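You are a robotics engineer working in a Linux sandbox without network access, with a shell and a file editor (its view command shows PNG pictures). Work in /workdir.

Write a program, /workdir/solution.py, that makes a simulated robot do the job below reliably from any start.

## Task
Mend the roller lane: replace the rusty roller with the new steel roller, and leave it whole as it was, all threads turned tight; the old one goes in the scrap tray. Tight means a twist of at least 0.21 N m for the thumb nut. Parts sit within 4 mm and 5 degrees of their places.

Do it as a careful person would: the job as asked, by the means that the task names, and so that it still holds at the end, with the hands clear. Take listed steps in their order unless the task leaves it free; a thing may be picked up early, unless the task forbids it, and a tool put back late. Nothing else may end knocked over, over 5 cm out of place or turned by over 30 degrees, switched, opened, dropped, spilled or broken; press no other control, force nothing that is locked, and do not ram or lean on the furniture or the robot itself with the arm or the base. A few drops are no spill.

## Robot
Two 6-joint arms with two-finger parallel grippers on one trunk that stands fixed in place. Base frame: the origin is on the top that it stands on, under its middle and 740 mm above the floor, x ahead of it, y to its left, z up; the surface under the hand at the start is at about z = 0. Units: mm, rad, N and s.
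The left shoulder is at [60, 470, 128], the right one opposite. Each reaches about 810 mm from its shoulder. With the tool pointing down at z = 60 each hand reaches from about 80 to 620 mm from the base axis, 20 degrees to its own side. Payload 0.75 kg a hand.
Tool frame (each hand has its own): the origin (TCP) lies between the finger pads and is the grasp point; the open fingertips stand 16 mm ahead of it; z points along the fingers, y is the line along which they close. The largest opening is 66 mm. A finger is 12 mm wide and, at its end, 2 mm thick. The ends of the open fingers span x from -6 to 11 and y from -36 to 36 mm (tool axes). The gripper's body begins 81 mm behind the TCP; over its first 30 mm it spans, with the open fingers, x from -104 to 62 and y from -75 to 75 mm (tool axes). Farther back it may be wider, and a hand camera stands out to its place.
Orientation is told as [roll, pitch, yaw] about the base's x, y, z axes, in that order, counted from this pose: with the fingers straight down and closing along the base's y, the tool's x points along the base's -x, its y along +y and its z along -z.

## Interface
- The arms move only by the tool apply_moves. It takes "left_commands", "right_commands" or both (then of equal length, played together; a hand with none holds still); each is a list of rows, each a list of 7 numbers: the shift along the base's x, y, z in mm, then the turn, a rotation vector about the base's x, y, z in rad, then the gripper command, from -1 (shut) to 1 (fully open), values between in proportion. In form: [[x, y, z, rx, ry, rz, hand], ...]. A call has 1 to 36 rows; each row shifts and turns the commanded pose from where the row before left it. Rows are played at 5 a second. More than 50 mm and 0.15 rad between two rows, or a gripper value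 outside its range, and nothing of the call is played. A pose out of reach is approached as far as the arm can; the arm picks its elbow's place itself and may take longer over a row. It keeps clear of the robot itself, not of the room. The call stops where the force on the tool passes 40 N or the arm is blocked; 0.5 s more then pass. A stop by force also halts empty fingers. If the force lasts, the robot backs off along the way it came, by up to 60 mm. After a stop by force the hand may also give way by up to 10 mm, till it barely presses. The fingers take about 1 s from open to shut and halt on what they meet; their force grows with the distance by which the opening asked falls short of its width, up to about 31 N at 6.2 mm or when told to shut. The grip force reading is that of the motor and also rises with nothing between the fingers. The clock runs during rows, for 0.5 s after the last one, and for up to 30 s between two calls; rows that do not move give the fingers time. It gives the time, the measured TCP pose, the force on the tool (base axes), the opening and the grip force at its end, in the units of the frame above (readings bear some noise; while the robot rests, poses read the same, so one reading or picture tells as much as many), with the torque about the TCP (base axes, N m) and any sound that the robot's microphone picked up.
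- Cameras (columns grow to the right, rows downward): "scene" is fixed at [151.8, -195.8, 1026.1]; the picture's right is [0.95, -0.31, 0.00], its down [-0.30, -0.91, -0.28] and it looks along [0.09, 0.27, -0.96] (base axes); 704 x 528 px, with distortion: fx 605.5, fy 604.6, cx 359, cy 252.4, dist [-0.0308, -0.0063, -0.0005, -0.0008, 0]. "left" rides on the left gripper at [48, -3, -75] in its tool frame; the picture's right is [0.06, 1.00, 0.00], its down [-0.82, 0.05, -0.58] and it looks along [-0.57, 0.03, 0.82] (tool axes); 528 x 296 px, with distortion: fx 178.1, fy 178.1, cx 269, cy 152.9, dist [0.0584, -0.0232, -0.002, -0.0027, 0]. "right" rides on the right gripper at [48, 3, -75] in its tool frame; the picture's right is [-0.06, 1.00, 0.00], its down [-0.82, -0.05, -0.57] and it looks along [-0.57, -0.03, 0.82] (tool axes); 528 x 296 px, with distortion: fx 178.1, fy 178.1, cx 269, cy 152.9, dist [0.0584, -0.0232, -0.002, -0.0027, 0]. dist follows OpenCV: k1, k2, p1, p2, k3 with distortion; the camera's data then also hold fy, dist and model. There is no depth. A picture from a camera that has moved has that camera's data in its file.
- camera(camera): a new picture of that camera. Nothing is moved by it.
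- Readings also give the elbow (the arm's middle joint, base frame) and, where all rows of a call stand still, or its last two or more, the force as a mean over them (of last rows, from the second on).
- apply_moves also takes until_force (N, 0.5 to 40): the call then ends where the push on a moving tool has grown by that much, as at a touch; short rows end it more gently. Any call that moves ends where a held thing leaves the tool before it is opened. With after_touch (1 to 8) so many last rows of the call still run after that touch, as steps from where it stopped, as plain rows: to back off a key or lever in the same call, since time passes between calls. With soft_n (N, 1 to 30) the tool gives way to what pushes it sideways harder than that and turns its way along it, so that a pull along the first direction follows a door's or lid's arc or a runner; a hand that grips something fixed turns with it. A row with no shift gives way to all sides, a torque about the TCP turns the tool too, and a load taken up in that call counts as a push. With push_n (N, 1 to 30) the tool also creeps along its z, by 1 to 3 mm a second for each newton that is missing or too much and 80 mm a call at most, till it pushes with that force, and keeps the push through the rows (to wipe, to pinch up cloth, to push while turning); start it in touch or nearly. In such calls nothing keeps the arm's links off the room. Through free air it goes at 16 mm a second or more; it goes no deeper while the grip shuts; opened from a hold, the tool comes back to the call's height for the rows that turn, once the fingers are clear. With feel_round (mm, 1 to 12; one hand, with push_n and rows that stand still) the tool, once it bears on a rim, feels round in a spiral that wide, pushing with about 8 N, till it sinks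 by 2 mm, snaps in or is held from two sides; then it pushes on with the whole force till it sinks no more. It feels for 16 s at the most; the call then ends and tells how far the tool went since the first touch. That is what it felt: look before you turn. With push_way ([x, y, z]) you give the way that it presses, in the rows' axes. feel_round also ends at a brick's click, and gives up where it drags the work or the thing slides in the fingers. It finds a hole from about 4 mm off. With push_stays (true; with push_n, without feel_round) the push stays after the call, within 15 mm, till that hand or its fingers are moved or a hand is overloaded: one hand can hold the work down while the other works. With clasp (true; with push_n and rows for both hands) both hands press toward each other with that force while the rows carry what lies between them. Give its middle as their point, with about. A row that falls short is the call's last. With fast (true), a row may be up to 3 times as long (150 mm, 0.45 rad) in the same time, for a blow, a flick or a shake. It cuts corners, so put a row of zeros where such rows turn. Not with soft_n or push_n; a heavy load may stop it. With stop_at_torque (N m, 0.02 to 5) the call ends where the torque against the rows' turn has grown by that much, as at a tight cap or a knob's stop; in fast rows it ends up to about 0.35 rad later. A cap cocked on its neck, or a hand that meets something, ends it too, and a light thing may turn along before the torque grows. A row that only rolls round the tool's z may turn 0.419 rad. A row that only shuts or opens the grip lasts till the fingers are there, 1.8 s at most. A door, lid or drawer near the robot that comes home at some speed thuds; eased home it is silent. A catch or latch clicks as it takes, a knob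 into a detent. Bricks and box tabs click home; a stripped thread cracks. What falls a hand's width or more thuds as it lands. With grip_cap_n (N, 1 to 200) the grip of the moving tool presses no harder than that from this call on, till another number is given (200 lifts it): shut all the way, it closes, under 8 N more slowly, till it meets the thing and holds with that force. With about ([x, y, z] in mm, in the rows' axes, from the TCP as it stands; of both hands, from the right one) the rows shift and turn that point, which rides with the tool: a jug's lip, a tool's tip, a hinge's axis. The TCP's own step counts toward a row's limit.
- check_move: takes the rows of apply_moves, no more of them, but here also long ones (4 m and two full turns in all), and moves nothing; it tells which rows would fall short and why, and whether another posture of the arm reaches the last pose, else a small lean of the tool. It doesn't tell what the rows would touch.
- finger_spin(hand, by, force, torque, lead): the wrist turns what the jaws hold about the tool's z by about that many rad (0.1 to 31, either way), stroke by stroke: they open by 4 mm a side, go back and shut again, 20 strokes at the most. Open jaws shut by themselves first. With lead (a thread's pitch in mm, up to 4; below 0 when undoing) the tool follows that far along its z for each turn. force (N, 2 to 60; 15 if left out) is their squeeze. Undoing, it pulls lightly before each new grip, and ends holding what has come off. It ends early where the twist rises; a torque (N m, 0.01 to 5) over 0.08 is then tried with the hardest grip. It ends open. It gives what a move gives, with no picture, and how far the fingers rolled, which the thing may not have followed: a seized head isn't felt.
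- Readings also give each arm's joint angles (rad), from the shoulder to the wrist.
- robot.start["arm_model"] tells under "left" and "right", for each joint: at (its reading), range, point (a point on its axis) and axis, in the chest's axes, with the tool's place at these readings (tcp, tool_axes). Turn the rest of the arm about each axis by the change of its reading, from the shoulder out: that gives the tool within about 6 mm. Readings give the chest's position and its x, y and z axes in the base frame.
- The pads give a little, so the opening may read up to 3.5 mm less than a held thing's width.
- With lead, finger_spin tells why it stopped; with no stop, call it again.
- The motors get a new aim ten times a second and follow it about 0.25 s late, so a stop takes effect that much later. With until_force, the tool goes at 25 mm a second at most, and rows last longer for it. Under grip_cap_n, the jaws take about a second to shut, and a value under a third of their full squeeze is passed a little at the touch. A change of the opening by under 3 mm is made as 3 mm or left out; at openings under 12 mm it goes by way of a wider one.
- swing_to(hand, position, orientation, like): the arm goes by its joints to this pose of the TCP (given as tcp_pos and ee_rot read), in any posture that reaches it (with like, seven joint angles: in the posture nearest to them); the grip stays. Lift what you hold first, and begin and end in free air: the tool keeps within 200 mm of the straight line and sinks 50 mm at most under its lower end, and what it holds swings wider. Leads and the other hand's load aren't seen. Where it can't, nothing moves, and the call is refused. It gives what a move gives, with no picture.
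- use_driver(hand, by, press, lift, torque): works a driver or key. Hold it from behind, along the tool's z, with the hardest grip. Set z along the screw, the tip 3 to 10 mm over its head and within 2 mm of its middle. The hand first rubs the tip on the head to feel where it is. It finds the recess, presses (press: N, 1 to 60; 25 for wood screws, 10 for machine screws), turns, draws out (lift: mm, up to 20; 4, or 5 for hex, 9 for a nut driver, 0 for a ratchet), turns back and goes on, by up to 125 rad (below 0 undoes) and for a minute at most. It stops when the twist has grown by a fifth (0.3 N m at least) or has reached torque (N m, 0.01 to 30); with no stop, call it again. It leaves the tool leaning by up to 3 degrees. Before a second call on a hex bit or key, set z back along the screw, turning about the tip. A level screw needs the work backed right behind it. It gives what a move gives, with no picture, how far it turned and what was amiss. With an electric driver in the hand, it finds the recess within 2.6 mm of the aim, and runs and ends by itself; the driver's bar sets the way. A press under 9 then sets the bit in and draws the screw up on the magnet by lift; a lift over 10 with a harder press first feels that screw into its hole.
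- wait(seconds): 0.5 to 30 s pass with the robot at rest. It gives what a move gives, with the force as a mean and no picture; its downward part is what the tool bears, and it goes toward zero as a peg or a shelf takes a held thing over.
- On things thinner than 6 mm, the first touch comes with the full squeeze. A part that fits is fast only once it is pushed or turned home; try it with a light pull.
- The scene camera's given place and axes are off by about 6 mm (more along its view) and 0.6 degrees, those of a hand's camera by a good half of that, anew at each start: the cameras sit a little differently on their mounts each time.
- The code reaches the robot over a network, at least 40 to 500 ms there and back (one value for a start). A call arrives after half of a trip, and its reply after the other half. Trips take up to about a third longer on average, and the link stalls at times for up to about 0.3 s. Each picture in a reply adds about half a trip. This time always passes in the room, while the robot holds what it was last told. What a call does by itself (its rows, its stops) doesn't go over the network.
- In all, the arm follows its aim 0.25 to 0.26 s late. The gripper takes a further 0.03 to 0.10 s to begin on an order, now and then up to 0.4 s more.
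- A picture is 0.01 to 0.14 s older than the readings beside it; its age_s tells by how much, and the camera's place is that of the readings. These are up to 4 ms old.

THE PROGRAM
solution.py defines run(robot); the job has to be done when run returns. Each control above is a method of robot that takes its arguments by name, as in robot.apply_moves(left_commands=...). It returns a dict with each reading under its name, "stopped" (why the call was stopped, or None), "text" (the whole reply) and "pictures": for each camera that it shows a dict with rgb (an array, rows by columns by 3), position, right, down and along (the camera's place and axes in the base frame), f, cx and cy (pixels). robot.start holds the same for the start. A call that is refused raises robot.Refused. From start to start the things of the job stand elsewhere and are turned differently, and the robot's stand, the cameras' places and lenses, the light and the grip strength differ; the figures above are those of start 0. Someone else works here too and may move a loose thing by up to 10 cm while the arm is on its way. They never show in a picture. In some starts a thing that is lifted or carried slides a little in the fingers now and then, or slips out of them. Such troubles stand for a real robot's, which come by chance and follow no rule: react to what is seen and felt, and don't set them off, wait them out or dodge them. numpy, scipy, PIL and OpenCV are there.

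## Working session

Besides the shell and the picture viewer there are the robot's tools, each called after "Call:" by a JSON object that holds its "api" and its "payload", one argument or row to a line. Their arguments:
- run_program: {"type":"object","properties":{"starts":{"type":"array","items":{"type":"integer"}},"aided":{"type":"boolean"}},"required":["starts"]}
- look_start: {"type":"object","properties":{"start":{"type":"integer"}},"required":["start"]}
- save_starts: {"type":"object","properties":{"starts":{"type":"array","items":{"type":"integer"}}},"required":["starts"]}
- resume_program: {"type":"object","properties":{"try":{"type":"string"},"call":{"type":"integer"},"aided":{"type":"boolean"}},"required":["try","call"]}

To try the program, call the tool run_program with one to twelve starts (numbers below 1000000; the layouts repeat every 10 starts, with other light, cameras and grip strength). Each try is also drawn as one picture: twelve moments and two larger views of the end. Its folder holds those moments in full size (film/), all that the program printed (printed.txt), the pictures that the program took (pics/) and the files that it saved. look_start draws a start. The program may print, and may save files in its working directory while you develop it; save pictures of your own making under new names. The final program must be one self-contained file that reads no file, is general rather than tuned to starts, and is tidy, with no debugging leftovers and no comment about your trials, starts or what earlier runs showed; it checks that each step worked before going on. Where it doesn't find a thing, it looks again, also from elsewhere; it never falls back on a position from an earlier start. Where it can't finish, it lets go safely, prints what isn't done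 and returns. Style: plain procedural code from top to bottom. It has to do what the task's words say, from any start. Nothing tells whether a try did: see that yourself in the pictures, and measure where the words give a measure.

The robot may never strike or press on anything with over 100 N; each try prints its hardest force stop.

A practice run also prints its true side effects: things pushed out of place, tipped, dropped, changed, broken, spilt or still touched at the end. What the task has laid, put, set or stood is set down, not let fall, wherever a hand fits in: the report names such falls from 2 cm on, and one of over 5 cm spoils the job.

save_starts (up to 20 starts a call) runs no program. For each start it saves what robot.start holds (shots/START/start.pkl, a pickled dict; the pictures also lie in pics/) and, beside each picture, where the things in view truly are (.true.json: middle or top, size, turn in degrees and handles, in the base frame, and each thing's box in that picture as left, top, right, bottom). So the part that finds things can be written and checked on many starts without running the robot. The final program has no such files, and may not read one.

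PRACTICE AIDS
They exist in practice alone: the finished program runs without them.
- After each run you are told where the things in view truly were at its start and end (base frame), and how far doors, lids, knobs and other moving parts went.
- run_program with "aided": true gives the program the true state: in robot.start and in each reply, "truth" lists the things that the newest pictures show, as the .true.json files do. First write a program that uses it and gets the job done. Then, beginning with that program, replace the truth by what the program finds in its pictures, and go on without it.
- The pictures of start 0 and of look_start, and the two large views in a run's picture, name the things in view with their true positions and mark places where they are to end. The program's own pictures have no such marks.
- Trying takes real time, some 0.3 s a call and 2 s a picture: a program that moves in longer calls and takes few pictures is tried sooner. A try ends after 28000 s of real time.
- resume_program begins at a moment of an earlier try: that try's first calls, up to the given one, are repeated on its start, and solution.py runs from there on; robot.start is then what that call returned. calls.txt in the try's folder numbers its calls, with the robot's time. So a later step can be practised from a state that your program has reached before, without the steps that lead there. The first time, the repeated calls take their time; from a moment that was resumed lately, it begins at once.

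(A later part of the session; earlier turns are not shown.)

Call:
{"api": "run_program", "payload": {
  "starts": [11,12,13,14,15,16,17,18],
  "aided": true
}}

```text
start 11: the program ran to its end; ended at 1501 s after 1017 calls; force stops 0; side effects: none; picture: runs/019_start11/film.png
truly, at the start (base frame, mm): roller lane frame middle [297.0, 263.0, 51.0], turned -111.0 degrees; steel roller middle [346.0, 392.0, 45.0], turned -111.0 degrees; steel roller middle [327.0, 340.0, 45.0], turned -111.0 degrees; steel roller middle [307.0, 289.0, 45.0], turned -111.0 degrees; steel roller middle [355.0, -76.0, 30.0], turned -90.0 degrees; steel roller middle [268.0, 186.0, 45.0], turned -111.0 degrees; steel roller middle [248.0, 135.0, 45.0], turned -111.0 degrees; keeper bar middle [217.0, 294.0, 56.0], turned -111.0 degrees; guide rail middle [217.0, 294.0, 75.0], turned -111.0 degrees; keeper bar middle [377.0, 233.0, 56.0], turned -111.0 degrees; guide rail middle [377.0, 233.0, 75.0], turned -111.0 degrees; thumb nut middle [217.0, 294.0, 96.0], turned -111.0 degrees; thumb nut middle [377.0, 233.0, 96.0], turned -111.0 degrees; rusty roller middle [287.0, 238.0, 45.0], turned -111.0 degrees; scrap tray top [412.0, -179.0, 4.0], turned -83.0 degrees; scrap tray middle [412.0, -179.0, 18.0], turned -83.0 degrees
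truly, at the end (base frame, mm): roller lane frame middle [297.0, 263.0, 51.0], turned -111.0 degrees; steel roller middle [347.0, 392.0, 45.0], turned -111.0 degrees; steel roller middle [327.0, 341.0, 45.0], turned -111.0 degrees; steel roller middle [307.0, 289.0, 45.0], turned -111.0 degrees; steel roller middle [288.0, 237.0, 45.0], turned 69.0 degrees; steel roller middle [268.0, 187.0, 45.0], turned -111.0 degrees; steel roller middle [248.0, 135.0, 45.0], turned -111.0 degrees; keeper bar middle [217.0, 294.0, 56.0], turned -111.0 degrees; guide rail middle [217.0, 294.0, 75.0], turned -111.0 degrees; keeper bar middle [377.0, 232.0, 56.0], turned -111.0 degrees; guide rail middle [377.0, 232.0, 75.0], turned -111.0 degrees; thumb nut middle [217.0, 294.0, 96.0], turned 14.0 degrees; thumb nut middle [377.0, 233.0, 96.0], turned 15.0 degrees; rusty roller middle [410.0, -181.0, 20.0], turned 96.0 degrees; scrap tray top [412.0, -179.0, 4.0], turned -83.0 degrees
done

start 12: the program ran to its end; ended at 1705 s after 1214 calls; force stops 0; side effects: none; picture: runs/019_start12/film.png
truly, at the start (base frame, mm): roller lane frame middle [335.0, 227.0, 51.0], turned -95.0 degrees; steel roller middle [347.0, 364.0, 45.0], turned -95.0 degrees; steel roller middle [342.0, 309.0, 45.0], turned -95.0 degrees; steel roller middle [338.0, 254.0, 45.0], turned -95.0 degrees; steel roller middle [355.0, -76.0, 30.0], turned -90.0 degrees; steel roller middle [328.0, 145.0, 45.0], turned -95.0 degrees; steel roller middle [323.0, 90.0, 45.0], turned -95.0 degrees; keeper bar middle [250.0, 234.0, 56.0], turned -95.0 degrees; guide rail middle [250.0, 234.0, 75.0], turned -95.0 degrees; keeper bar middle [420.0, 220.0, 56.0], turned -95.0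 degrees; guide rail middle [420.0, 220.0, 75.0], turned -95.0 degrees; thumb nut middle [250.0, 234.0, 96.0], turned -95.0 degrees; thumb nut middle [420.0, 220.0, 96.0], turned -95.0 degrees; rusty roller middle [333.0, 200.0, 45.0], turned -95.0 degrees; scrap tray top [467.0, -214.0, 4.0], turned -96.0 degrees; roller lane leaflet middle [608.0, 169.0, 133.0], turned -87.0 degrees
truly, at the end (base frame, mm): roller lane frame middle [335.0, 227.0, 51.0], turned -95.0 degrees; steel roller middle [347.0, 363.0, 45.0], turned -95.0 degrees; steel roller middle [342.0, 309.0, 45.0], turned -95.0 degrees; steel roller middle [337.0, 254.0, 45.0], turned -95.0 degrees; steel roller middle [334.0, 199.0, 45.0], turned 85.0 degrees; steel roller middle [328.0, 144.0, 45.0], turned -95.0 degrees; steel roller middle [323.0, 89.0, 45.0], turned -95.0 degrees; keeper bar middle [250.0, 234.0, 56.0], turned -95.0 degrees; guide rail middle [250.0, 234.0, 75.0], turned -95.0 degrees; keeper bar middle [420.0, 220.0, 56.0], turned -95.0 degrees; guide rail middle [420.0, 220.0, 75.0], turned -95.0 degrees; thumb nut middle [250.0, 234.0, 96.0], turned 29.0 degrees; thumb nut middle [420.0, 220.0, 96.0], turned 29.0 degrees; rusty roller middle [471.0, -216.0, 20.0], turned 83.0 degrees; scrap tray top [467.0, -214.0, 4.0], turned -96.0 degrees
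Trying again: the new roller is out of the left arm's reach.
done

start 13: the program ran to its end; ended at 1605 s after 982 calls; force stops 0; side effects: none; picture: runs/019_start13/film.png
truly, at the start (base frame, mm): roller lane frame middle [275.0, 218.0, 51.0], turned -77.0 degrees; steel roller middle [245.0, 352.0, 45.0], turned -77.0 degrees; steel roller middle [257.0, 298.0, 45.0], turned -77.0 degrees; steel roller middle [269.0, 245.0, 45.0], turned -77.0 degrees; steel roller middle [255.0, -76.0, 30.0], turned -90.0 degrees; steel roller middle [294.0, 138.0, 45.0], turned -77.0 degrees; steel roller middle [306.0, 84.0, 45.0], turned -77.0 degrees; keeper bar middle [192.0, 199.0, 56.0], turned -77.0 degrees; guide rail middle [192.0, 199.0, 75.0], turned -77.0 degrees; keeper bar middle [359.0, 237.0, 56.0], turned -77.0 degrees; guide rail middle [359.0, 237.0, 75.0], turned -77.0 degrees; thumb nut middle [192.0, 199.0, 96.0], turned -77.0 degrees; thumb nut middle [359.0, 237.0, 96.0], turned -77.0 degrees; rusty roller middle [281.0, 191.0, 45.0], turned -77.0 degrees; scrap tray top [223.0, -178.0, 4.0], turned -95.0 degrees; scrap tray middle [223.0, -178.0, 18.0], turned -95.0 degrees
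truly, at the end (base frame, mm): roller lane frame middle [275.0, 218.0, 51.0], turned -77.0 degrees; steel roller middle [245.0, 352.0, 45.0], turned -77.0 degrees; steel roller middle [257.0, 298.0, 45.0], turned -77.0 degrees; steel roller middle [269.0, 244.0, 45.0], turned -77.0 degrees; steel roller middle [282.0, 191.0, 45.0], turned 103.0 degrees; steel roller middle [294.0, 137.0, 45.0], turned -77.0 degrees; steel roller middle [306.0, 83.0, 45.0], turned -77.0 degrees; keeper bar middle [191.0, 199.0, 56.0], turned -77.0 degrees; guide rail middle [192.0, 200.0, 75.0], turned -77.0 degrees; keeper bar middle [359.0, 236.0, 56.0], turned -77.0 degrees; guide rail middle [358.0, 237.0, 75.0], turned -77.0 degrees; thumb nut middle [192.0, 199.0, 96.0], turned 54.0 degrees; thumb nut middle [359.0, 237.0, 96.0], turned 57.0 degrees; rusty roller middle [222.0, -177.0, 20.0], turned -96.0 degrees; scrap tray top [223.0, -177.0, 4.0], turned -95.0 degrees
done

start 14: the program ran to its end; ended at 94 s after 32 calls; force stops 0; side effects: none; picture: runs/019_start14/film.png
truly, at the start (base frame, mm): roller lane frame middle [232.0, 165.0, 51.0], turned -66.0 degrees; steel roller middle [176.0, 290.0, 45.0], turned -66.0 degrees; steel roller middle [198.0, 240.0, 45.0], turned -66.0 degrees; steel roller middle [220.0, 190.0, 45.0], turned -66.0 degrees; steel roller middle [255.0, -76.0, 30.0], turned -90.0 degrees; steel roller middle [265.0, 89.0, 45.0], turned -66.0 degrees; steel roller middle [287.0, 39.0, 45.0], turned -66.0 degrees; keeper bar middle [153.0, 130.0, 56.0], turned -66.0 degrees; guide rail middle [153.0, 130.0, 75.0], turned -66.0 degrees; keeper bar middle [310.0, 199.0, 56.0], turned -66.0 degrees; guide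 rail middle [310.0, 199.0, 75.0], turned -66.0 degrees; thumb nut middle [153.0, 130.0, 96.0], turned -66.0 degrees; thumb nut middle [310.0, 199.0, 96.0], turned -66.0 degrees; rusty roller middle [243.0, 139.0, 45.0], turned -66.0 degrees; scrap tray top [389.0, -192.0, 4.0], turned -86.0 degrees; roller lane leaflet middle [541.0, 102.0, 133.0], turned -90.0 degrees
truly, at the end (base frame, mm): roller lane frame middle [232.0, 165.0, 51.0], turned -66.0 degrees; steel roller middle [176.0, 290.0, 45.0], turned -66.0 degrees; steel roller middle [198.0, 240.0, 45.0], turned -66.0 degrees; steel roller middle [220.0, 190.0, 45.0], turned -66.0 degrees; steel roller middle [255.0, -76.0, 30.0], turned -90.0 degrees; steel roller middle [265.0, 89.0, 45.0], turned -66.0 degrees; steel roller middle [287.0, 39.0, 45.0], turned -66.0 degrees; keeper bar middle [153.0, 130.0, 56.0], turned -66.0 degrees; guide rail middle [153.0, 130.0, 75.0], turned -66.0 degrees; keeper bar middle [310.0, 199.0, 56.0], turned -66.0 degrees; guide rail middle [310.0, 199.0, 75.0], turned -66.0 degrees; thumb nut middle [153.0, 130.0, 96.0], turned -66.0 degrees; thumb nut middle [310.0, 199.0, 96.0], turned -66.0 degrees; rusty roller middle [243.0, 139.0, 45.0], turned -66.0 degrees; scrap tray top [389.0, -192.0, 4.0], turned -86.0 degrees
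there is no free place for the rusty roller

start 15: the program ran to its end; ended at 1478 s after 1019 calls; force stops 0; side effects: none; picture: runs/019_start15/film.png
truly, at the start (base frame, mm): roller lane frame middle [295.0, 213.0, 51.0], turned -74.0 degrees; steel roller middle [257.0, 345.0, 45.0], turned -74.0 degrees; steel roller middle [272.0, 292.0, 45.0], turned -74.0 degrees; steel roller middle [288.0, 240.0, 45.0], turned -74.0 degrees; steel roller middle [255.0, -76.0, 30.0], turned -90.0 degrees; steel roller middle [318.0, 134.0, 45.0], turned -74.0 degrees; steel roller middle [333.0, 81.0, 45.0], turned -74.0 degrees; keeper bar middle [213.0, 190.0, 56.0], turned -74.0 degrees; guide rail middle [213.0, 190.0, 75.0], turned -74.0 degrees; keeper bar middle [377.0, 237.0, 56.0], turned -74.0 degrees; guide rail middle [377.0, 237.0, 75.0], turned -74.0 degrees; thumb nut middle [213.0, 190.0, 96.0], turned -74.0 degrees; thumb nut middle [377.0, 237.0, 96.0], turned -74.0 degrees; rusty roller middle [303.0, 187.0, 45.0], turned -74.0 degrees; scrap tray top [146.0, -214.0, 4.0], turned -73.0 degrees; scrap tray middle [146.0, -214.0, 18.0], turned -73.0 degrees
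truly, at the end (base frame, mm): roller lane frame middle [295.0, 213.0, 51.0], turned -74.0 degrees; steel roller middle [257.0, 345.0, 45.0], turned -74.0 degrees; steel roller middle [273.0, 292.0, 45.0], turned -74.0 degrees; steel roller middle [288.0, 239.0, 45.0], turned -74.0 degrees; steel roller middle [303.0, 187.0, 45.0], turned 106.0 degrees; steel roller middle [318.0, 133.0, 45.0], turned -74.0 degrees; steel roller middle [333.0, 81.0, 45.0], turned -74.0 degrees; keeper bar middle [213.0, 189.0, 56.0], turned -74.0 degrees; guide rail middle [214.0, 190.0, 75.0], turned -74.0 degrees; keeper bar middle [376.0, 237.0, 56.0], turned -74.0 degrees; guide rail middle [377.0, 238.0, 75.0], turned -74.0 degrees; thumb nut middle [213.0, 190.0, 96.0], turned 53.0 degrees; thumb nut middle [377.0, 237.0, 96.0], turned 55.0 degrees; rusty roller middle [145.0, -214.0, 20.0], turned 106.0 degrees; scrap tray top [146.0, -214.0, 4.0], turned -73.0 degrees
done

start 16: the program ran to its end; ended at 1806 s after 1275 calls; force stops 0; side effects: none; picture: runs/019_start16/film.png
truly, at the start (base frame, mm): roller lane frame middle [280.0, 237.0, 51.0], turned -100.0 degrees; steel roller middle [303.0, 373.0, 45.0], turned -100.0 degrees; steel roller middle [294.0, 319.0, 45.0], turned -100.0 degrees; steel roller middle [284.0, 264.0, 45.0], turned -100.0 degrees; steel roller middle [355.0, -76.0, 30.0], turned -90.0 degrees; steel roller middle [265.0, 156.0, 45.0], turned -100.0 degrees; steel roller middle [256.0, 102.0, 45.0], turned -100.0 degrees; keeper bar middle [195.0, 252.0, 56.0], turned -100.0 degrees; guide rail middle [195.0, 252.0, 75.0], turned -100.0 degrees; keeper bar middle [364.0, 222.0, 56.0], turned -100.0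 degrees; guide rail middle [364.0, 222.0, 75.0], turned -100.0 degrees; thumb nut middle [195.0, 252.0, 96.0], turned -100.0 degrees; thumb nut middle [364.0, 222.0, 96.0], turned -100.0 degrees; rusty roller middle [275.0, 210.0, 45.0], turned -100.0 degrees; scrap tray top [423.0, -192.0, 4.0], turned -94.0 degrees; roller lane leaflet middle [623.0, 103.0, 133.0], turned -94.0 degrees
truly, at the end (base frame, mm): roller lane frame middle [280.0, 237.0, 51.0], turned -100.0 degrees; steel roller middle [303.0, 372.0, 45.0], turned -100.0 degrees; steel roller middle [294.0, 318.0, 45.0], turned -100.0 degrees; steel roller middle [284.0, 264.0, 45.0], turned -100.0 degrees; steel roller middle [276.0, 210.0, 45.0], turned 80.0 degrees; steel roller middle [265.0, 155.0, 45.0], turned -100.0 degrees; steel roller middle [256.0, 101.0, 45.0], turned -100.0 degrees; keeper bar middle [195.0, 253.0, 56.0], turned -100.0 degrees; guide rail middle [195.0, 252.0, 75.0], turned -100.0 degrees; keeper bar middle [365.0, 223.0, 56.0], turned -100.0 degrees; guide rail middle [363.0, 222.0, 75.0], turned -100.0 degrees; thumb nut middle [195.0, 252.0, 96.0], turned 36.0 degrees; thumb nut middle [364.0, 222.0, 96.0], turned 31.0 degrees; rusty roller middle [424.0, -196.0, 20.0], turned 85.0 degrees; scrap tray top [423.0, -192.0, 4.0], turned -94.0 degrees
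Trying again: the far keeper bar does not go into its place.
done

start 17: the program ran to its end; ended at 2114 s after 1952 calls; force stops 0; side effects: lane nut0 is still touched; picture: runs/019_start17/film.png
truly, at the start (base frame, mm): roller lane frame middle [234.0, 192.0, 51.0], turned -89.0 degrees; steel roller middle [232.0, 330.0, 45.0], turned -89.0 degrees; steel roller middle [233.0, 275.0, 45.0], turned -89.0 degrees; steel roller middle [234.0, 220.0, 45.0], turned -89.0 degrees; steel roller middle [355.0, -76.0, 30.0], turned -90.0 degrees; steel roller middle [236.0, 110.0, 45.0], turned -89.0 degrees; steel roller middle [237.0, 55.0, 45.0], turned -89.0 degrees; keeper bar middle [149.0, 191.0, 56.0], turned -89.0 degrees; guide rail middle [149.0, 191.0, 75.0], turned -89.0 degrees; keeper bar middle [320.0, 194.0, 56.0], turned -89.0 degrees; guide rail middle [320.0, 194.0, 75.0], turned -89.0 degrees; thumb nut middle [149.0, 191.0, 96.0], turned -89.0 degrees; thumb nut middle [320.0, 194.0, 96.0], turned -89.0 degrees; rusty roller middle [235.0, 165.0, 45.0], turned -89.0 degrees; scrap tray top [342.0, -186.0, 4.0], turned -85.0 degrees; scrap tray middle [342.0, -186.0, 18.0], turned -85.0 degrees
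truly, at the end (base frame, mm): roller lane frame middle [234.0, 192.0, 51.0], turned -89.0 degrees; steel roller middle [232.0, 329.0, 45.0], turned -89.0 degrees; steel roller middle [233.0, 274.0, 45.0], turned -89.0 degrees; steel roller middle [234.0, 219.0, 45.0], turned -89.0 degrees; steel roller middle [236.0, 164.0, 45.0], turned 91.0 degrees; steel roller middle [236.0, 109.0, 45.0], turned -89.0 degrees; steel roller middle [237.0, 54.0, 45.0], turned -89.0 degrees; guide rail middle [148.0, 190.0, 75.0], turned -89.0 degrees; keeper bar middle [320.0, 194.0, 56.0], turned -89.0 degrees; guide rail middle [320.0, 193.0, 75.0], turned -89.0 degrees; thumb nut middle [149.0, 191.0, 96.0], turned 35.0 degrees; thumb nut middle [320.0, 194.0, 96.0], turned 43.0 degrees; rusty roller middle [338.0, -188.0, 20.0], turned 94.0 degrees; scrap tray top [342.0, -186.0, 4.0], turned -85.0 degrees; scrap tray middle [342.0, -186.0, 18.0], turned -85.0 degrees
Trying again: the near thumb nut does not come tight.
Trying again: the near thumb nut does not come tight.
Trying again: the near thumb nut does not come tight.
Trying again: the near thumb nut does not come tight.
the near thumb nut does not come tight

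start 18: the program ran to its end; ended at 1418 s after 954 calls; force stops 0; side effects: none; picture: runs/019_start18/film.png
truly, at the start (base frame, mm): roller lane frame middle [287.0, 287.0, 51.0], turned -94.0 degrees; steel roller middle [296.0, 424.0, 45.0], turned -94.0 degrees; steel roller middle [292.0, 369.0, 45.0], turned -94.0 degrees; steel roller middle [289.0, 314.0, 45.0], turned -94.0 degrees; steel roller middle [255.0, -76.0, 30.0], turned -90.0 degrees; steel roller middle [281.0, 204.0, 45.0], turned -94.0 degrees; steel roller middle [278.0, 149.0, 45.0], turned -94.0 degrees; keeper bar middle [201.0, 292.0, 56.0], turned -94.0 degrees; guide rail middle [201.0, 292.0, 75.0], turned -94.0 degrees; keeper bar middle [372.0, 281.0, 56.0], turned -94.0 degrees; guide rail middle [372.0, 281.0, 75.0], turned -94.0 degrees; thumb nut middle [201.0, 292.0, 96.0], turned -94.0 degrees; thumb nut middle [372.0, 281.0, 96.0], turned -94.0 degrees; rusty roller middle [285.0, 259.0, 45.0], turned -94.0 degrees; scrap tray top [277.0, -169.0, 4.0], turned -86.0 degrees; scrap tray middle [277.0, -169.0, 18.0], turned -86.0 degrees
truly, at the end (base frame, mm): roller lane frame middle [287.0, 287.0, 51.0], turned -94.0 degrees; steel roller middle [296.0, 425.0, 45.0], turned -94.0 degrees; steel roller middle [292.0, 370.0, 45.0], turned -94.0 degrees; steel roller middle [289.0, 315.0, 45.0], turned -94.0 degrees; steel roller middle [286.0, 259.0, 45.0], turned 86.0 degrees; steel roller middle [281.0, 205.0, 45.0], turned -94.0 degrees; steel roller middle [278.0, 150.0, 45.0], turned -94.0 degrees; keeper bar middle [201.0, 293.0, 56.0], turned -94.0 degrees; guide rail middle [202.0, 293.0, 75.0], turned -94.0 degrees; keeper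 bar middle [373.0, 280.0, 56.0], turned -94.0 degrees; guide rail middle [372.0, 280.0, 75.0], turned -94.0 degrees; thumb nut middle [201.0, 292.0, 96.0], turned 37.0 degrees; thumb nut middle [372.0, 281.0, 96.0], turned 38.0 degrees; rusty roller middle [276.0, -175.0, 20.0], turned -87.0 degrees; scrap tray top [277.0, -169.0, 4.0], turned -86.0 degrees
done
```

```bash
cd /workdir; ls; ls runs | tail -20; wc -l src/*.py
```

```text
__pycache__
dev
pics
runs
shots
solution.py
src
start0
016_start10
016_start11
016_start12
016_start13
016_start14
016_start15
016_start16
016_start17
016_start18
016_start19
017_start0
018_start0
019_start11
019_start12
019_start13
019_start14
019_start15
019_start16
019_start17
019_start18
   65 src/a_geom.py
   93 src/b_model.py
  269 src/c_vision.py
   63 src/d_fingers.py
  293 src/e_arm.py
  352 src/f_bench.py
  167 src/g_parts.py
  107 src/h_nut.py
   94 src/y_run.py
 1503 total
```

```bash
cd /workdir; cat src/a_geom.py src/b_model.py
```

```text
import cv2
import numpy as np
from scipy.spatial.transform import Rotation

inv = np.linalg.inv
norm = np.linalg.norm
DEG = np.pi / 180


class Trouble(Exception):
    """A step did not work."""


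# ---------------------------------------------------------------- poses (4 x 4, mm)

def pose(xyz=(0, 0, 0), turn=(0, 0, 0)):
    T = np.eye(4)
    T[:3, :3] = cv2.Rodrigues(np.array(turn, float))[0]
    T[:3, 3] = xyz
    return T


def flat(x, y, z, yaw=0.0):
    return pose((x, y, z), (0, 0, yaw))


def turn_of(T):
    return Rotation.from_matrix(T[:3, :3]).as_rotvec()


def yaw_of(T):
    return np.arctan2(T[1, 0], T[0, 0])


def apply(T, points):
    return np.asarray(points, float) @ T[:3, :3].T + T[:3, 3]


def gap(T, base):
    """The shift and the turn (about the base's axes) that lead from base to T."""
    return np.r_[T[:3, 3] - base[:3, 3], turn_of(T @ inv(base))]


def nudged(T, step):
    """T shifted and turned about its own origin by a gap."""
    out = pose(turn=step[3:]) @ T
    out[:3, 3] = T[:3, 3] + step[:3]
    return out


def raised(T, height):
    return pose((0, 0, height)) @ T


def levelled(T):
    return flat(*T[:3, 3], yaw_of(T))


def wrap(angle, period=2 * np.pi):
    return (angle + period / 2) % period - period / 2


def ramp(x, low, high):
    return np.clip((x - low) / (high - low), 0, 1)


# ---------------------------------------------------------------- the things, in mm
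# The lane's frame: x along the bars, y along the rollers, z up from the bench.
# A part's frame: in its middle, x along its length, z up.

BENCH, BLUE, YELLOW, RED, RUST, STEEL, GREY, HOLE = range(8)

SIDE_Y, PIN_X = 85.5, 110.0
SLOTS = 55.0 * (np.arange(6) - 2.5)
AXLE_Z, SIDE_TOP, PIN_TOP, STUD_TOP = 45.0, 50.0, 85.0, 102.0
PITCH = 1.25


def box(centre, size, stuff):
    return None, np.array(centre, float), np.array(size, float) / 2, stuff


def rod(axis, centre, diameter, length, stuff):
    half = np.full(3, diameter / 2)
    half[axis] = length / 2
    return axis, np.array(centre, float), half, stuff


def make_body(solids):
    """A body is a list of boxes and rods, with points along their sharp edges."""
    points, tangents = [], []
    for axis, centre, half, _ in solids:
        for k in range(3) if axis is None else [axis]:
            along, u, v = np.roll(np.eye(3), -k, 0)
            if axis is None:
                steps = np.arange(0.5 - half[k], half[k], 1.0)
                for a, b in ((-1, -1), (-1, 1), (1, -1), (1, 1)):
                    points.append(centre + half * (a * u + b * v) + np.outer(steps, along))
                    tangents.append(np.tile(along, (len(steps), 1)))
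            else:
                angles = np.linspace(0, 2 * np.pi, max(24, int(6 * half[k - 1])), endpoint=False)[:, None]
                for end in (-1, 1):
                    points.append(centre + half * (end * along + np.cos(angles) * u + np.sin(angles) * v))
                    tangents.append(np.cos(angles) * v - np.sin(angles) * u)
    return {"solids": solids, "points": np.vstack(points), "tangents": np.vstack(tangents)}


def placed(solids, T):
    """The solids at a pose that is turned by quarter turns only."""
    swap = np.round(np.abs(T[:3, :3]))
    return [(axis if axis is None else int(swap[:, axis].argmax()), apply(T, centre), swap @ half, stuff)
            for axis, centre, half, stuff in solids]


def frame_solids():
    solids = [box((x, 0, 9.5), (36, 221, 19), BLUE) for x in (-PIN_X, PIN_X)]
    teeth = np.r_[-164, np.c_[SLOTS - 5.8, SLOTS + 5.8].ravel(), 164].reshape(-1, 2)
    for y in (-SIDE_Y, SIDE_Y):
        solids.append(box((0, y, 29.5), (328, 18, 23), BLUE))
        solids += [box(((a + b) / 2, y, 45.5), (b - a, 18, 9), BLUE) for a, b in teeth]
        solids.append(rod(2, (0, y, STUD_TOP - 7.5), 8, 14, STEEL))
        solids += [rod(2, (x, y, PIN_TOP - 4), 6, 6, STEEL) for x in (-PIN_X, PIN_X)]
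    return solids


def roller_solids(stuff):
    return [rod(0, (0, 0, 0), 32, 143.5, stuff), rod(0, (0, 0, 0), 8, 184, STEEL)]


def bar_solids(height, stuff):
    holes = [rod(2, (x, 0, height / 2), size, 0.1, HOLE) for x, size in ((-PIN_X, 7), (0, 9.6), (PIN_X, 7))]
    return [box((0, 0, 0), (330, 18, height), stuff)] + holes


def nut_solids():
    return [rod(2, (0, 0, 3), 30, 10, RED), rod(2, (0, 0, 0.05), 15.5, 16.1, YELLOW), rod(2, (0, 0, 8.1), 9.2, 0.1, HOLE)]


def make_thing(name, solids, **facts):
    """at is the thing's pose in the room; place is its pose in the lane's frame while it sits there."""
    body = make_body(solids)
    return {"name": name, "body": body, "half": np.abs(body["points"]).max(0), "at": None, "place": None,
            "spot": None, "share": 0.45, **facts}


def make_roller(name, stuff):
    return make_thing(name, roller_solids(stuff), kind="roller", width=32, gap=12, hold=flat(2, 0, 8),
                      share=0.3 if stuff == STEEL else 0.4)


def make_bar(name, height, stuff, home):
    return make_thing(name, bar_solids(height, stuff), kind="bar", width=18, gap=16, hold=flat(3.8, 0, 18.5 - height / 2 + (height > 20) * 4),
                      home=home, place=home)


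def make_nut(name, home):
    return make_thing(name, nut_solids(), kind="nut", width=30, gap=12, hold=flat(0, 0, 11.5), home=home, place=home)
```

```bash
cd /workdir; cat src/c_vision.py
```

```text
# ---------------------------------------------------------------- pictures

def colour_maps(rgb):
    """How much each pixel looks like each material, from 0 to 1. The bench's brown sets the white balance."""
    soft = cv2.GaussianBlur(rgb, (0, 0), 0.6)
    for _ in range(2):
        r, g, b = cv2.split(soft)
        hue, tint = (g - b) / np.maximum(r - b, 4), (r - b) / (r + 10)
        brown = (np.abs(hue - 0.53) < 0.12) & (np.abs(tint - 0.49) < 0.13) & (r > 50)
        if brown.mean() > 0.05:
            soft = soft * (np.float32([125, 94, 59]) / np.median(soft[::3, ::3][brown[::3, ::3]], 0)) ** 0.7
    maps = np.zeros((8,) + r.shape, np.float32)
    maps[BLUE] = ramp((b - r) / (b + 12), 0.12, 0.35)
    maps[YELLOW] = ramp(hue, 0.62, 0.72) * ramp(tint + 0.25 * ramp(r, 190, 240), 0.34, 0.46) * ramp(r, 70, 110)
    maps[RED] = ramp(hue, 0.30, 0.18) * ramp(tint, 0.14, 0.26) * ramp(r, 40, 70)
    maps[RUST] = ramp(hue, 0.18, 0.28) * ramp(hue, 0.49, 0.42) * ramp(tint, 0.42, 0.54) * ramp(r, 30, 55)
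    plain = (1 - maps[BLUE]) * (1 - maps[RED]) * (1 - maps[YELLOW])
    maps[STEEL] = plain * ramp(tint, 0.45, 0.37) * ramp(g, 45, 80)
    maps[GREY] = plain * ramp(tint, 0.38, 0.26) * ramp(g, 150, 110)
    maps[BENCH] = ramp(tint, 0.35, 0.44) * ramp(tint, 0.68, 0.60) * ramp(hue, 0.36, 0.45) * ramp(hue, 0.72, 0.63)
    maps[HOLE] = -1.5 * np.log(r + g + b + 20)
    return maps


def make_view(picture):
    rgb = picture["rgb"].astype(np.float32)
    T = np.eye(4)
    T[:3, :3] = Rotation.from_matrix(np.array([picture[k] for k in ("right", "down", "along")]).T).as_matrix()
    T[:3, 3] = picture["position"]
    return {"rgb": rgb, "maps": colour_maps(rgb), "T": T, "free": np.ones(rgb.shape[:2], bool),
            "f": np.array([picture["f"], picture.get("fy", picture["f"])]),
            "c": np.array([picture["cx"], picture["cy"]]),
            "dist": np.array(picture.get("dist", np.zeros(5)), float)}


def distort(view, xy):
    k1, k2, p1, p2, k3 = view["dist"]
    x, y = xy[..., 0], xy[..., 1]
    r2 = x * x + y * y
    q = np.minimum(r2, 3.2)
    k = 1 + q * (k1 + q * (k2 + q * k3))
    return np.stack([x * k + 2 * p1 * x * y + p2 * (r2 + 2 * x * x), y * k + p1 * (r2 + 2 * y * y) + 2 * p2 * x * y], -1)


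def project(view, points):
    """Pixels of points given in the camera's frame."""
    xy = np.clip(points[..., :2] / np.maximum(points[..., 2:], 1e-3), -6, 6)
    return distort(view, xy) * view["f"] + view["c"]


def rays(view, pixels):
    """Directions in the camera's frame (z = 1) that the pixels look along."""
    goal = (np.asarray(pixels, float) - view["c"]) / view["f"]
    xy = goal.copy()
    for _ in range(8):
        xy += goal - distort(view, xy)
    return np.concatenate([xy, np.ones(xy.shape[:-1] + (1,))], -1)


def usable(view, pixels, margin=2):
    height, width = view["free"].shape
    x, y = np.round(pixels[..., 0]).astype(int), np.round(pixels[..., 1]).astype(int)
    inside = (x >= margin) & (x < width - margin) & (y >= margin) & (y < height - margin)
    return inside & view["free"][np.clip(y, 0, height - 1), np.clip(x, 0, width - 1)]


def sample(image, pixels):
    pixels = pixels.astype(np.float32)
    return cv2.remap(image, pixels[..., 0], pixels[..., 1], cv2.INTER_LINEAR, borderMode=cv2.BORDER_REPLICATE)


def cast(things, directions):
    """Depth and material of the first thing that each ray meets. Poses are in the camera's frame."""
    depth = np.full(len(directions), np.inf)
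    material = np.full(len(directions), BENCH)
    for body, T in things:
        eye = inv(T)[:3, 3]
        d = T[:3, :3].T @ directions.T
        d[np.abs(d) < 1e-9] = 1e-9
        slowness = 1 / d
        width = np.abs(slowness)
        for axis, centre, half, stuff in body["solids"]:
            o = eye - centre
            middle, reach = -o[:, None] * slowness, half[:, None] * width
            near, far = (middle - reach).max(0), (middle + reach).min(0)
            hit = np.flatnonzero((near < far) & (near > 0) & (near < depth))
            near, far = near[hit], far[hit]
            if axis is not None:
                i, j = (axis + 1) % 3, (axis + 2) % 3
                a, b = d[i, hit] ** 2 + d[j, hit] ** 2, o[i] * d[i, hit] + o[j] * d[j, hit]
                square = b * b - a * (o[i] ** 2 + o[j] ** 2 - half[i] ** 2)
                root = np.sqrt(np.maximum(square, 0))
                near = np.maximum(near, (-b - root) / a)
                inside = (square > 0) & (near < np.minimum(far, (root - b) / a)) & (near < depth[hit])
                hit, near = hit[inside], near[inside]
            depth[hit], material[hit] = near, stuff
    return depth, material


def outline(body, eye):
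    """Points and tangents, about 1 mm apart, on a body's edges and on its cylinders' sides as seen from the eye."""
    points, tangents = [body["points"]], [body["tangents"]]
    for axis, centre, half, _ in body["solids"]:
        if axis is not None and half[axis] > 3:
            along, radius = np.eye(3)[axis], half[axis - 1]
            toward = (eye - centre) * (1 - along)
            share = min(radius / norm(toward), 1.0)
            toward = toward / norm(toward)
            for side in (-1, 1):
                rim = centre + radius * (share * toward + side * np.sqrt(1 - share ** 2) * np.cross(along, toward))
                line = rim + np.outer(np.arange(1 - half[axis], half[axis]), along)
                points.append(line)
                tangents.append(np.tile(along, (len(line), 1)))
    return np.vstack(points), np.vstack(tangents)


def expected_edges(view, body, T, others):
    """The body's edges that should show in the picture, with the materials on their two sides."""
    points, tangents = outline(body, inv(T)[:3, 3])
    seen = apply(T, points)
    pixels = project(view, seen)
    keep = np.flatnonzero((seen[:, 2] > 15) & usable(view, pixels, 4))
    points, tangents, seen, pixels = points[keep], tangents[keep], seen[keep], pixels[keep]
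    way = project(view, seen + 0.2 * tangents @ T[:3, :3].T) - pixels
    normals = way[:, ::-1] * [1, -1] / (norm(way, axis=1, keepdims=True) + 1e-9)
    things = [(body, T)] + list(others)
    keep = np.flatnonzero(cast(things, seen / seen[:, 2:])[0] > seen[:, 2] - 0.7)
    cells = pixels[keep] // 4 @ [4, 4000] + np.round(np.arctan2(*normals[keep].T) / (np.pi / 4)) % 4
    keep = keep[np.unique(cells, return_index=True)[1]]
    points, pixels, normals = points[keep], pixels[keep], normals[keep]
    beside = pixels + np.array([-2.2, -0.3, 0.3, 2.2])[:, None, None] * normals
    stuff = cast(things, rays(view, beside).reshape(-1, 3))[1].reshape(4, -1)
    keep = (stuff[0] == stuff[1]) & (stuff[2] == stuff[3]) & (stuff[1] != stuff[2]) & usable(view, beside).all(0)
    return points[keep], pixels[keep], normals[keep], stuff[1][keep], stuff[2][keep]


def summit(curves, best):
    """Where between its neighbours each curve's peak lies, in steps."""
    a, b, c = (curves[np.arange(len(best)), best + k] for k in (-1, 0, 1))
    return np.clip(0.5 * (a - c) / np.minimum(a - 2 * b + c, -1e-6), -1, 1)


def refine(misses, x, trust, prior, reach):
    """Robust least squares on misses in pixels over a shift and a turn. Returns them and their covariance."""
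    for width in np.geomspace(reach, max(0.22 * reach, 0.55), 5):
        miss = misses(x)
        J = np.array([(misses(x + step) - miss) / step.sum() for step in np.diag([1e-2] * 3 + [1e-4] * 3)]).T
        weight = trust / (1 + (miss / width) ** 2) ** 2
        cov = inv(J.T @ (J * weight[:, None]) + prior)
        x = x - cov @ (J.T @ (weight * miss) + prior @ x)
    return x, cov


def find_edges(view, pixels, normals, before, behind, reach):
    """How far along its normal each edge truly lies, and whether it was found."""
    steps = np.arange(-reach - 3, reach + 3.01, 0.5)
    line = pixels[:, None] + steps[:, None] * normals[:, None]
    maps = np.array([sample(m, line) for m in view["maps"]])
    rows = np.arange(len(pixels))
    sign = maps[before, rows] * (behind != HOLE)[:, None] - maps[behind, rows] * (before != HOLE)[:, None]
    side = normals[:, None, ::-1] * [1, -1]
    colour = sum(sample(view["rgb"], line + k * side) for k in (-0.8, 0, 0.8)) / 3
    count = len(steps) - 12
    contrast = sum(sign[:, 6 - k:6 - k + count] - sign[:, 6 + k:6 + k + count] for k in (2, 3, 4, 5)) / 4
    slope = norm(colour[:, 7:7 + count] - colour[:, 5:5 + count], axis=2)
    peak = (slope >= np.roll(slope, 1, 1)) & (slope >= np.roll(slope, -1, 1)) & usable(view, line[:, 6:6 + count])
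    peak[:, [0, -1]] = False
    score = np.where(peak, np.minimum(contrast, 1.5) + 0.5 * slope / (slope + 30) - 0.35 * np.abs(steps[6:-6]) / reach, -9)
    best = np.clip(score.argmax(1), 1, count - 2)
    return steps[6 + best] + 0.5 * summit(slope, best), peak[rows, best] & (contrast[rows, best] > 0.45) & (slope[rows, best] > 4)


def fit(view, body, T0, pivot, spread, others=(), reaches=(10, 6, 4, 3)):
    """Refines a body's pose in the camera's frame on the picture's edges.

    T0 is the pose expected; spread is how far it may be off (or the covariance), along and about the axes of pivot.
    others are bodies with their poses, which hide it or show behind it.
    """
    spread = np.asarray(spread, float)
    prior = inv(spread if spread.ndim == 2 else np.diag(spread ** 2))
    back = inv(pivot)
    x = np.zeros(6)

    def moved(values):
        return pivot @ pose(values[:3], values[3:]) @ back @ T0

    result = {"T": T0, "share": 0.0, "count": 0, "x": x, "cov": inv(prior)}
    for reach in reaches:
        points, pixels, normals, before, behind = expected_edges(view, body, moved(x), others)
        if len(points) < 8:
            return result
        offset, found = find_edges(view, pixels, normals, before, behind, reach)
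        if found.sum() < 8:
            return result
        points, normals = points[found], normals[found]
        goal = (pixels[found] * normals).sum(1) + offset[found]

        def misses(values):
            return (project(view, apply(moved(values), points)) * normals).sum(1) - goal

        x, cov = refine(misses, x, 0.4, prior, reach)
        good = np.abs(misses(x)) < 1.2
        result = {"T": moved(x), "share": good.sum() / len(found), "count": int(good.sum()), "x": x, "cov": cov}
    return result


def from_above(view, image, grid, height):
    """A picture's values at the places of a level grid, and which of those the picture shows."""
    seen = apply(inv(view["T"]), np.dstack([grid, np.full(grid.shape[:2], height)]))
    pixels = project(view, seen)
    shown = usable(view, pixels) & (seen[..., 2] > 0.3 * norm(seen, axis=2))
    return sample(image, pixels), shown.astype(np.float32)


def square_grid(centre, cells, size):
    steps = size * np.arange(-cells, cells + 1)
    return np.dstack(np.meshgrid(centre[0] + steps, centre[1] + steps))


def top_view(body, grid):
    """Material and height of the body, seen from straight above, at the places of a grid in its frame."""
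    material, top = np.full(grid.shape[:-1], BENCH), np.full(grid.shape[:-1], -np.inf)
    for axis, centre, half, stuff in body["solids"]:
        off = np.abs(grid - centre[:2]) / half[:2]
        hit = ((norm(off, axis=-1) if axis == 2 else off.max(-1)) <= 1) & (top < centre[2] + half[2])
        material[hit], top[hit] = stuff, centre[2] + half[2]
    return material, top


def depth_in(mask, size):
    """How far each cell lies inside a mask, in mm."""
    return size * np.minimum(cv2.distanceTransform(np.uint8(mask), cv2.DIST_L2, 5), 1000)


def search(view, thing, near, radius, turns, barred):
    """Looks for a thing that lies level within a radius of a pose, turned by one of the turns.

    Returns the best pose and its score, 1 for a perfect match. barred tells which places to leave out.
    """
    size = 2.0 if thing["half"][1] < 40 else 3.0
    cells, reach = int((norm(thing["half"][:2]) + 24) / size), int(radius / size)
    material, _ = top_view(thing["body"], square_grid((0, 0), cells, size))
    grid = square_grid(near[:2, 3], cells + reach, size)
    value, shown = from_above(view, view["maps"][BENCH] + view["maps"][RED], grid, near[2, 3])
    foreign = cv2.blur(shown * (1 - value), (7, 7)) > 0.4
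    alone = (depth_in(depth_in(foreign, size) < 55, size) > 62) | (thing["kind"] == "lane")
    layers = []
    for stuff in set(range(BLUE, HOLE)) & set(material.ravel()):
        inside = np.float32(material == stuff)
        if inside.sum() > 0.08 * (material != BENCH).sum() and (stuff != YELLOW or thing["kind"] != "nut"):
            away = depth_in(material != stuff, size)
            height = near[2, 3] + np.median([centre[2] for _, centre, _, other in thing["body"]["solids"] if other == stuff])
            value, shown = from_above(view, view["maps"][stuff], grid, height)
            ring = np.float32((away > 8) & (away < 22))
            layers += [(shown * (1.5 * (value * alone) - 0.5), inside / inside.sum()), (-shown * value, ring / ring.sum())]
    places = square_grid(near[:2, 3], reach, size)
    cost = 0.05 * norm(places - near[:2, 3], axis=2) / radius + 9 * barred(places)
    best = (near, -9.0)
    for turn in turns:
        yaw = yaw_of(near) + turn
        M = cv2.getRotationMatrix2D((cells, cells), -yaw / DEG, 1)
        score = sum(cv2.matchTemplate(image, cv2.warpAffine(mask, M, mask.shape), cv2.TM_CCORR) for image, mask in layers)
        score = 2 * score / len(layers) - cost
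        row, column = np.unravel_index(score.argmax(), score.shape)
        if score[row, column] > best[1]:
            best = (flat(*places[row, column], near[2, 3], yaw), float(score[row, column]))
    return best
```

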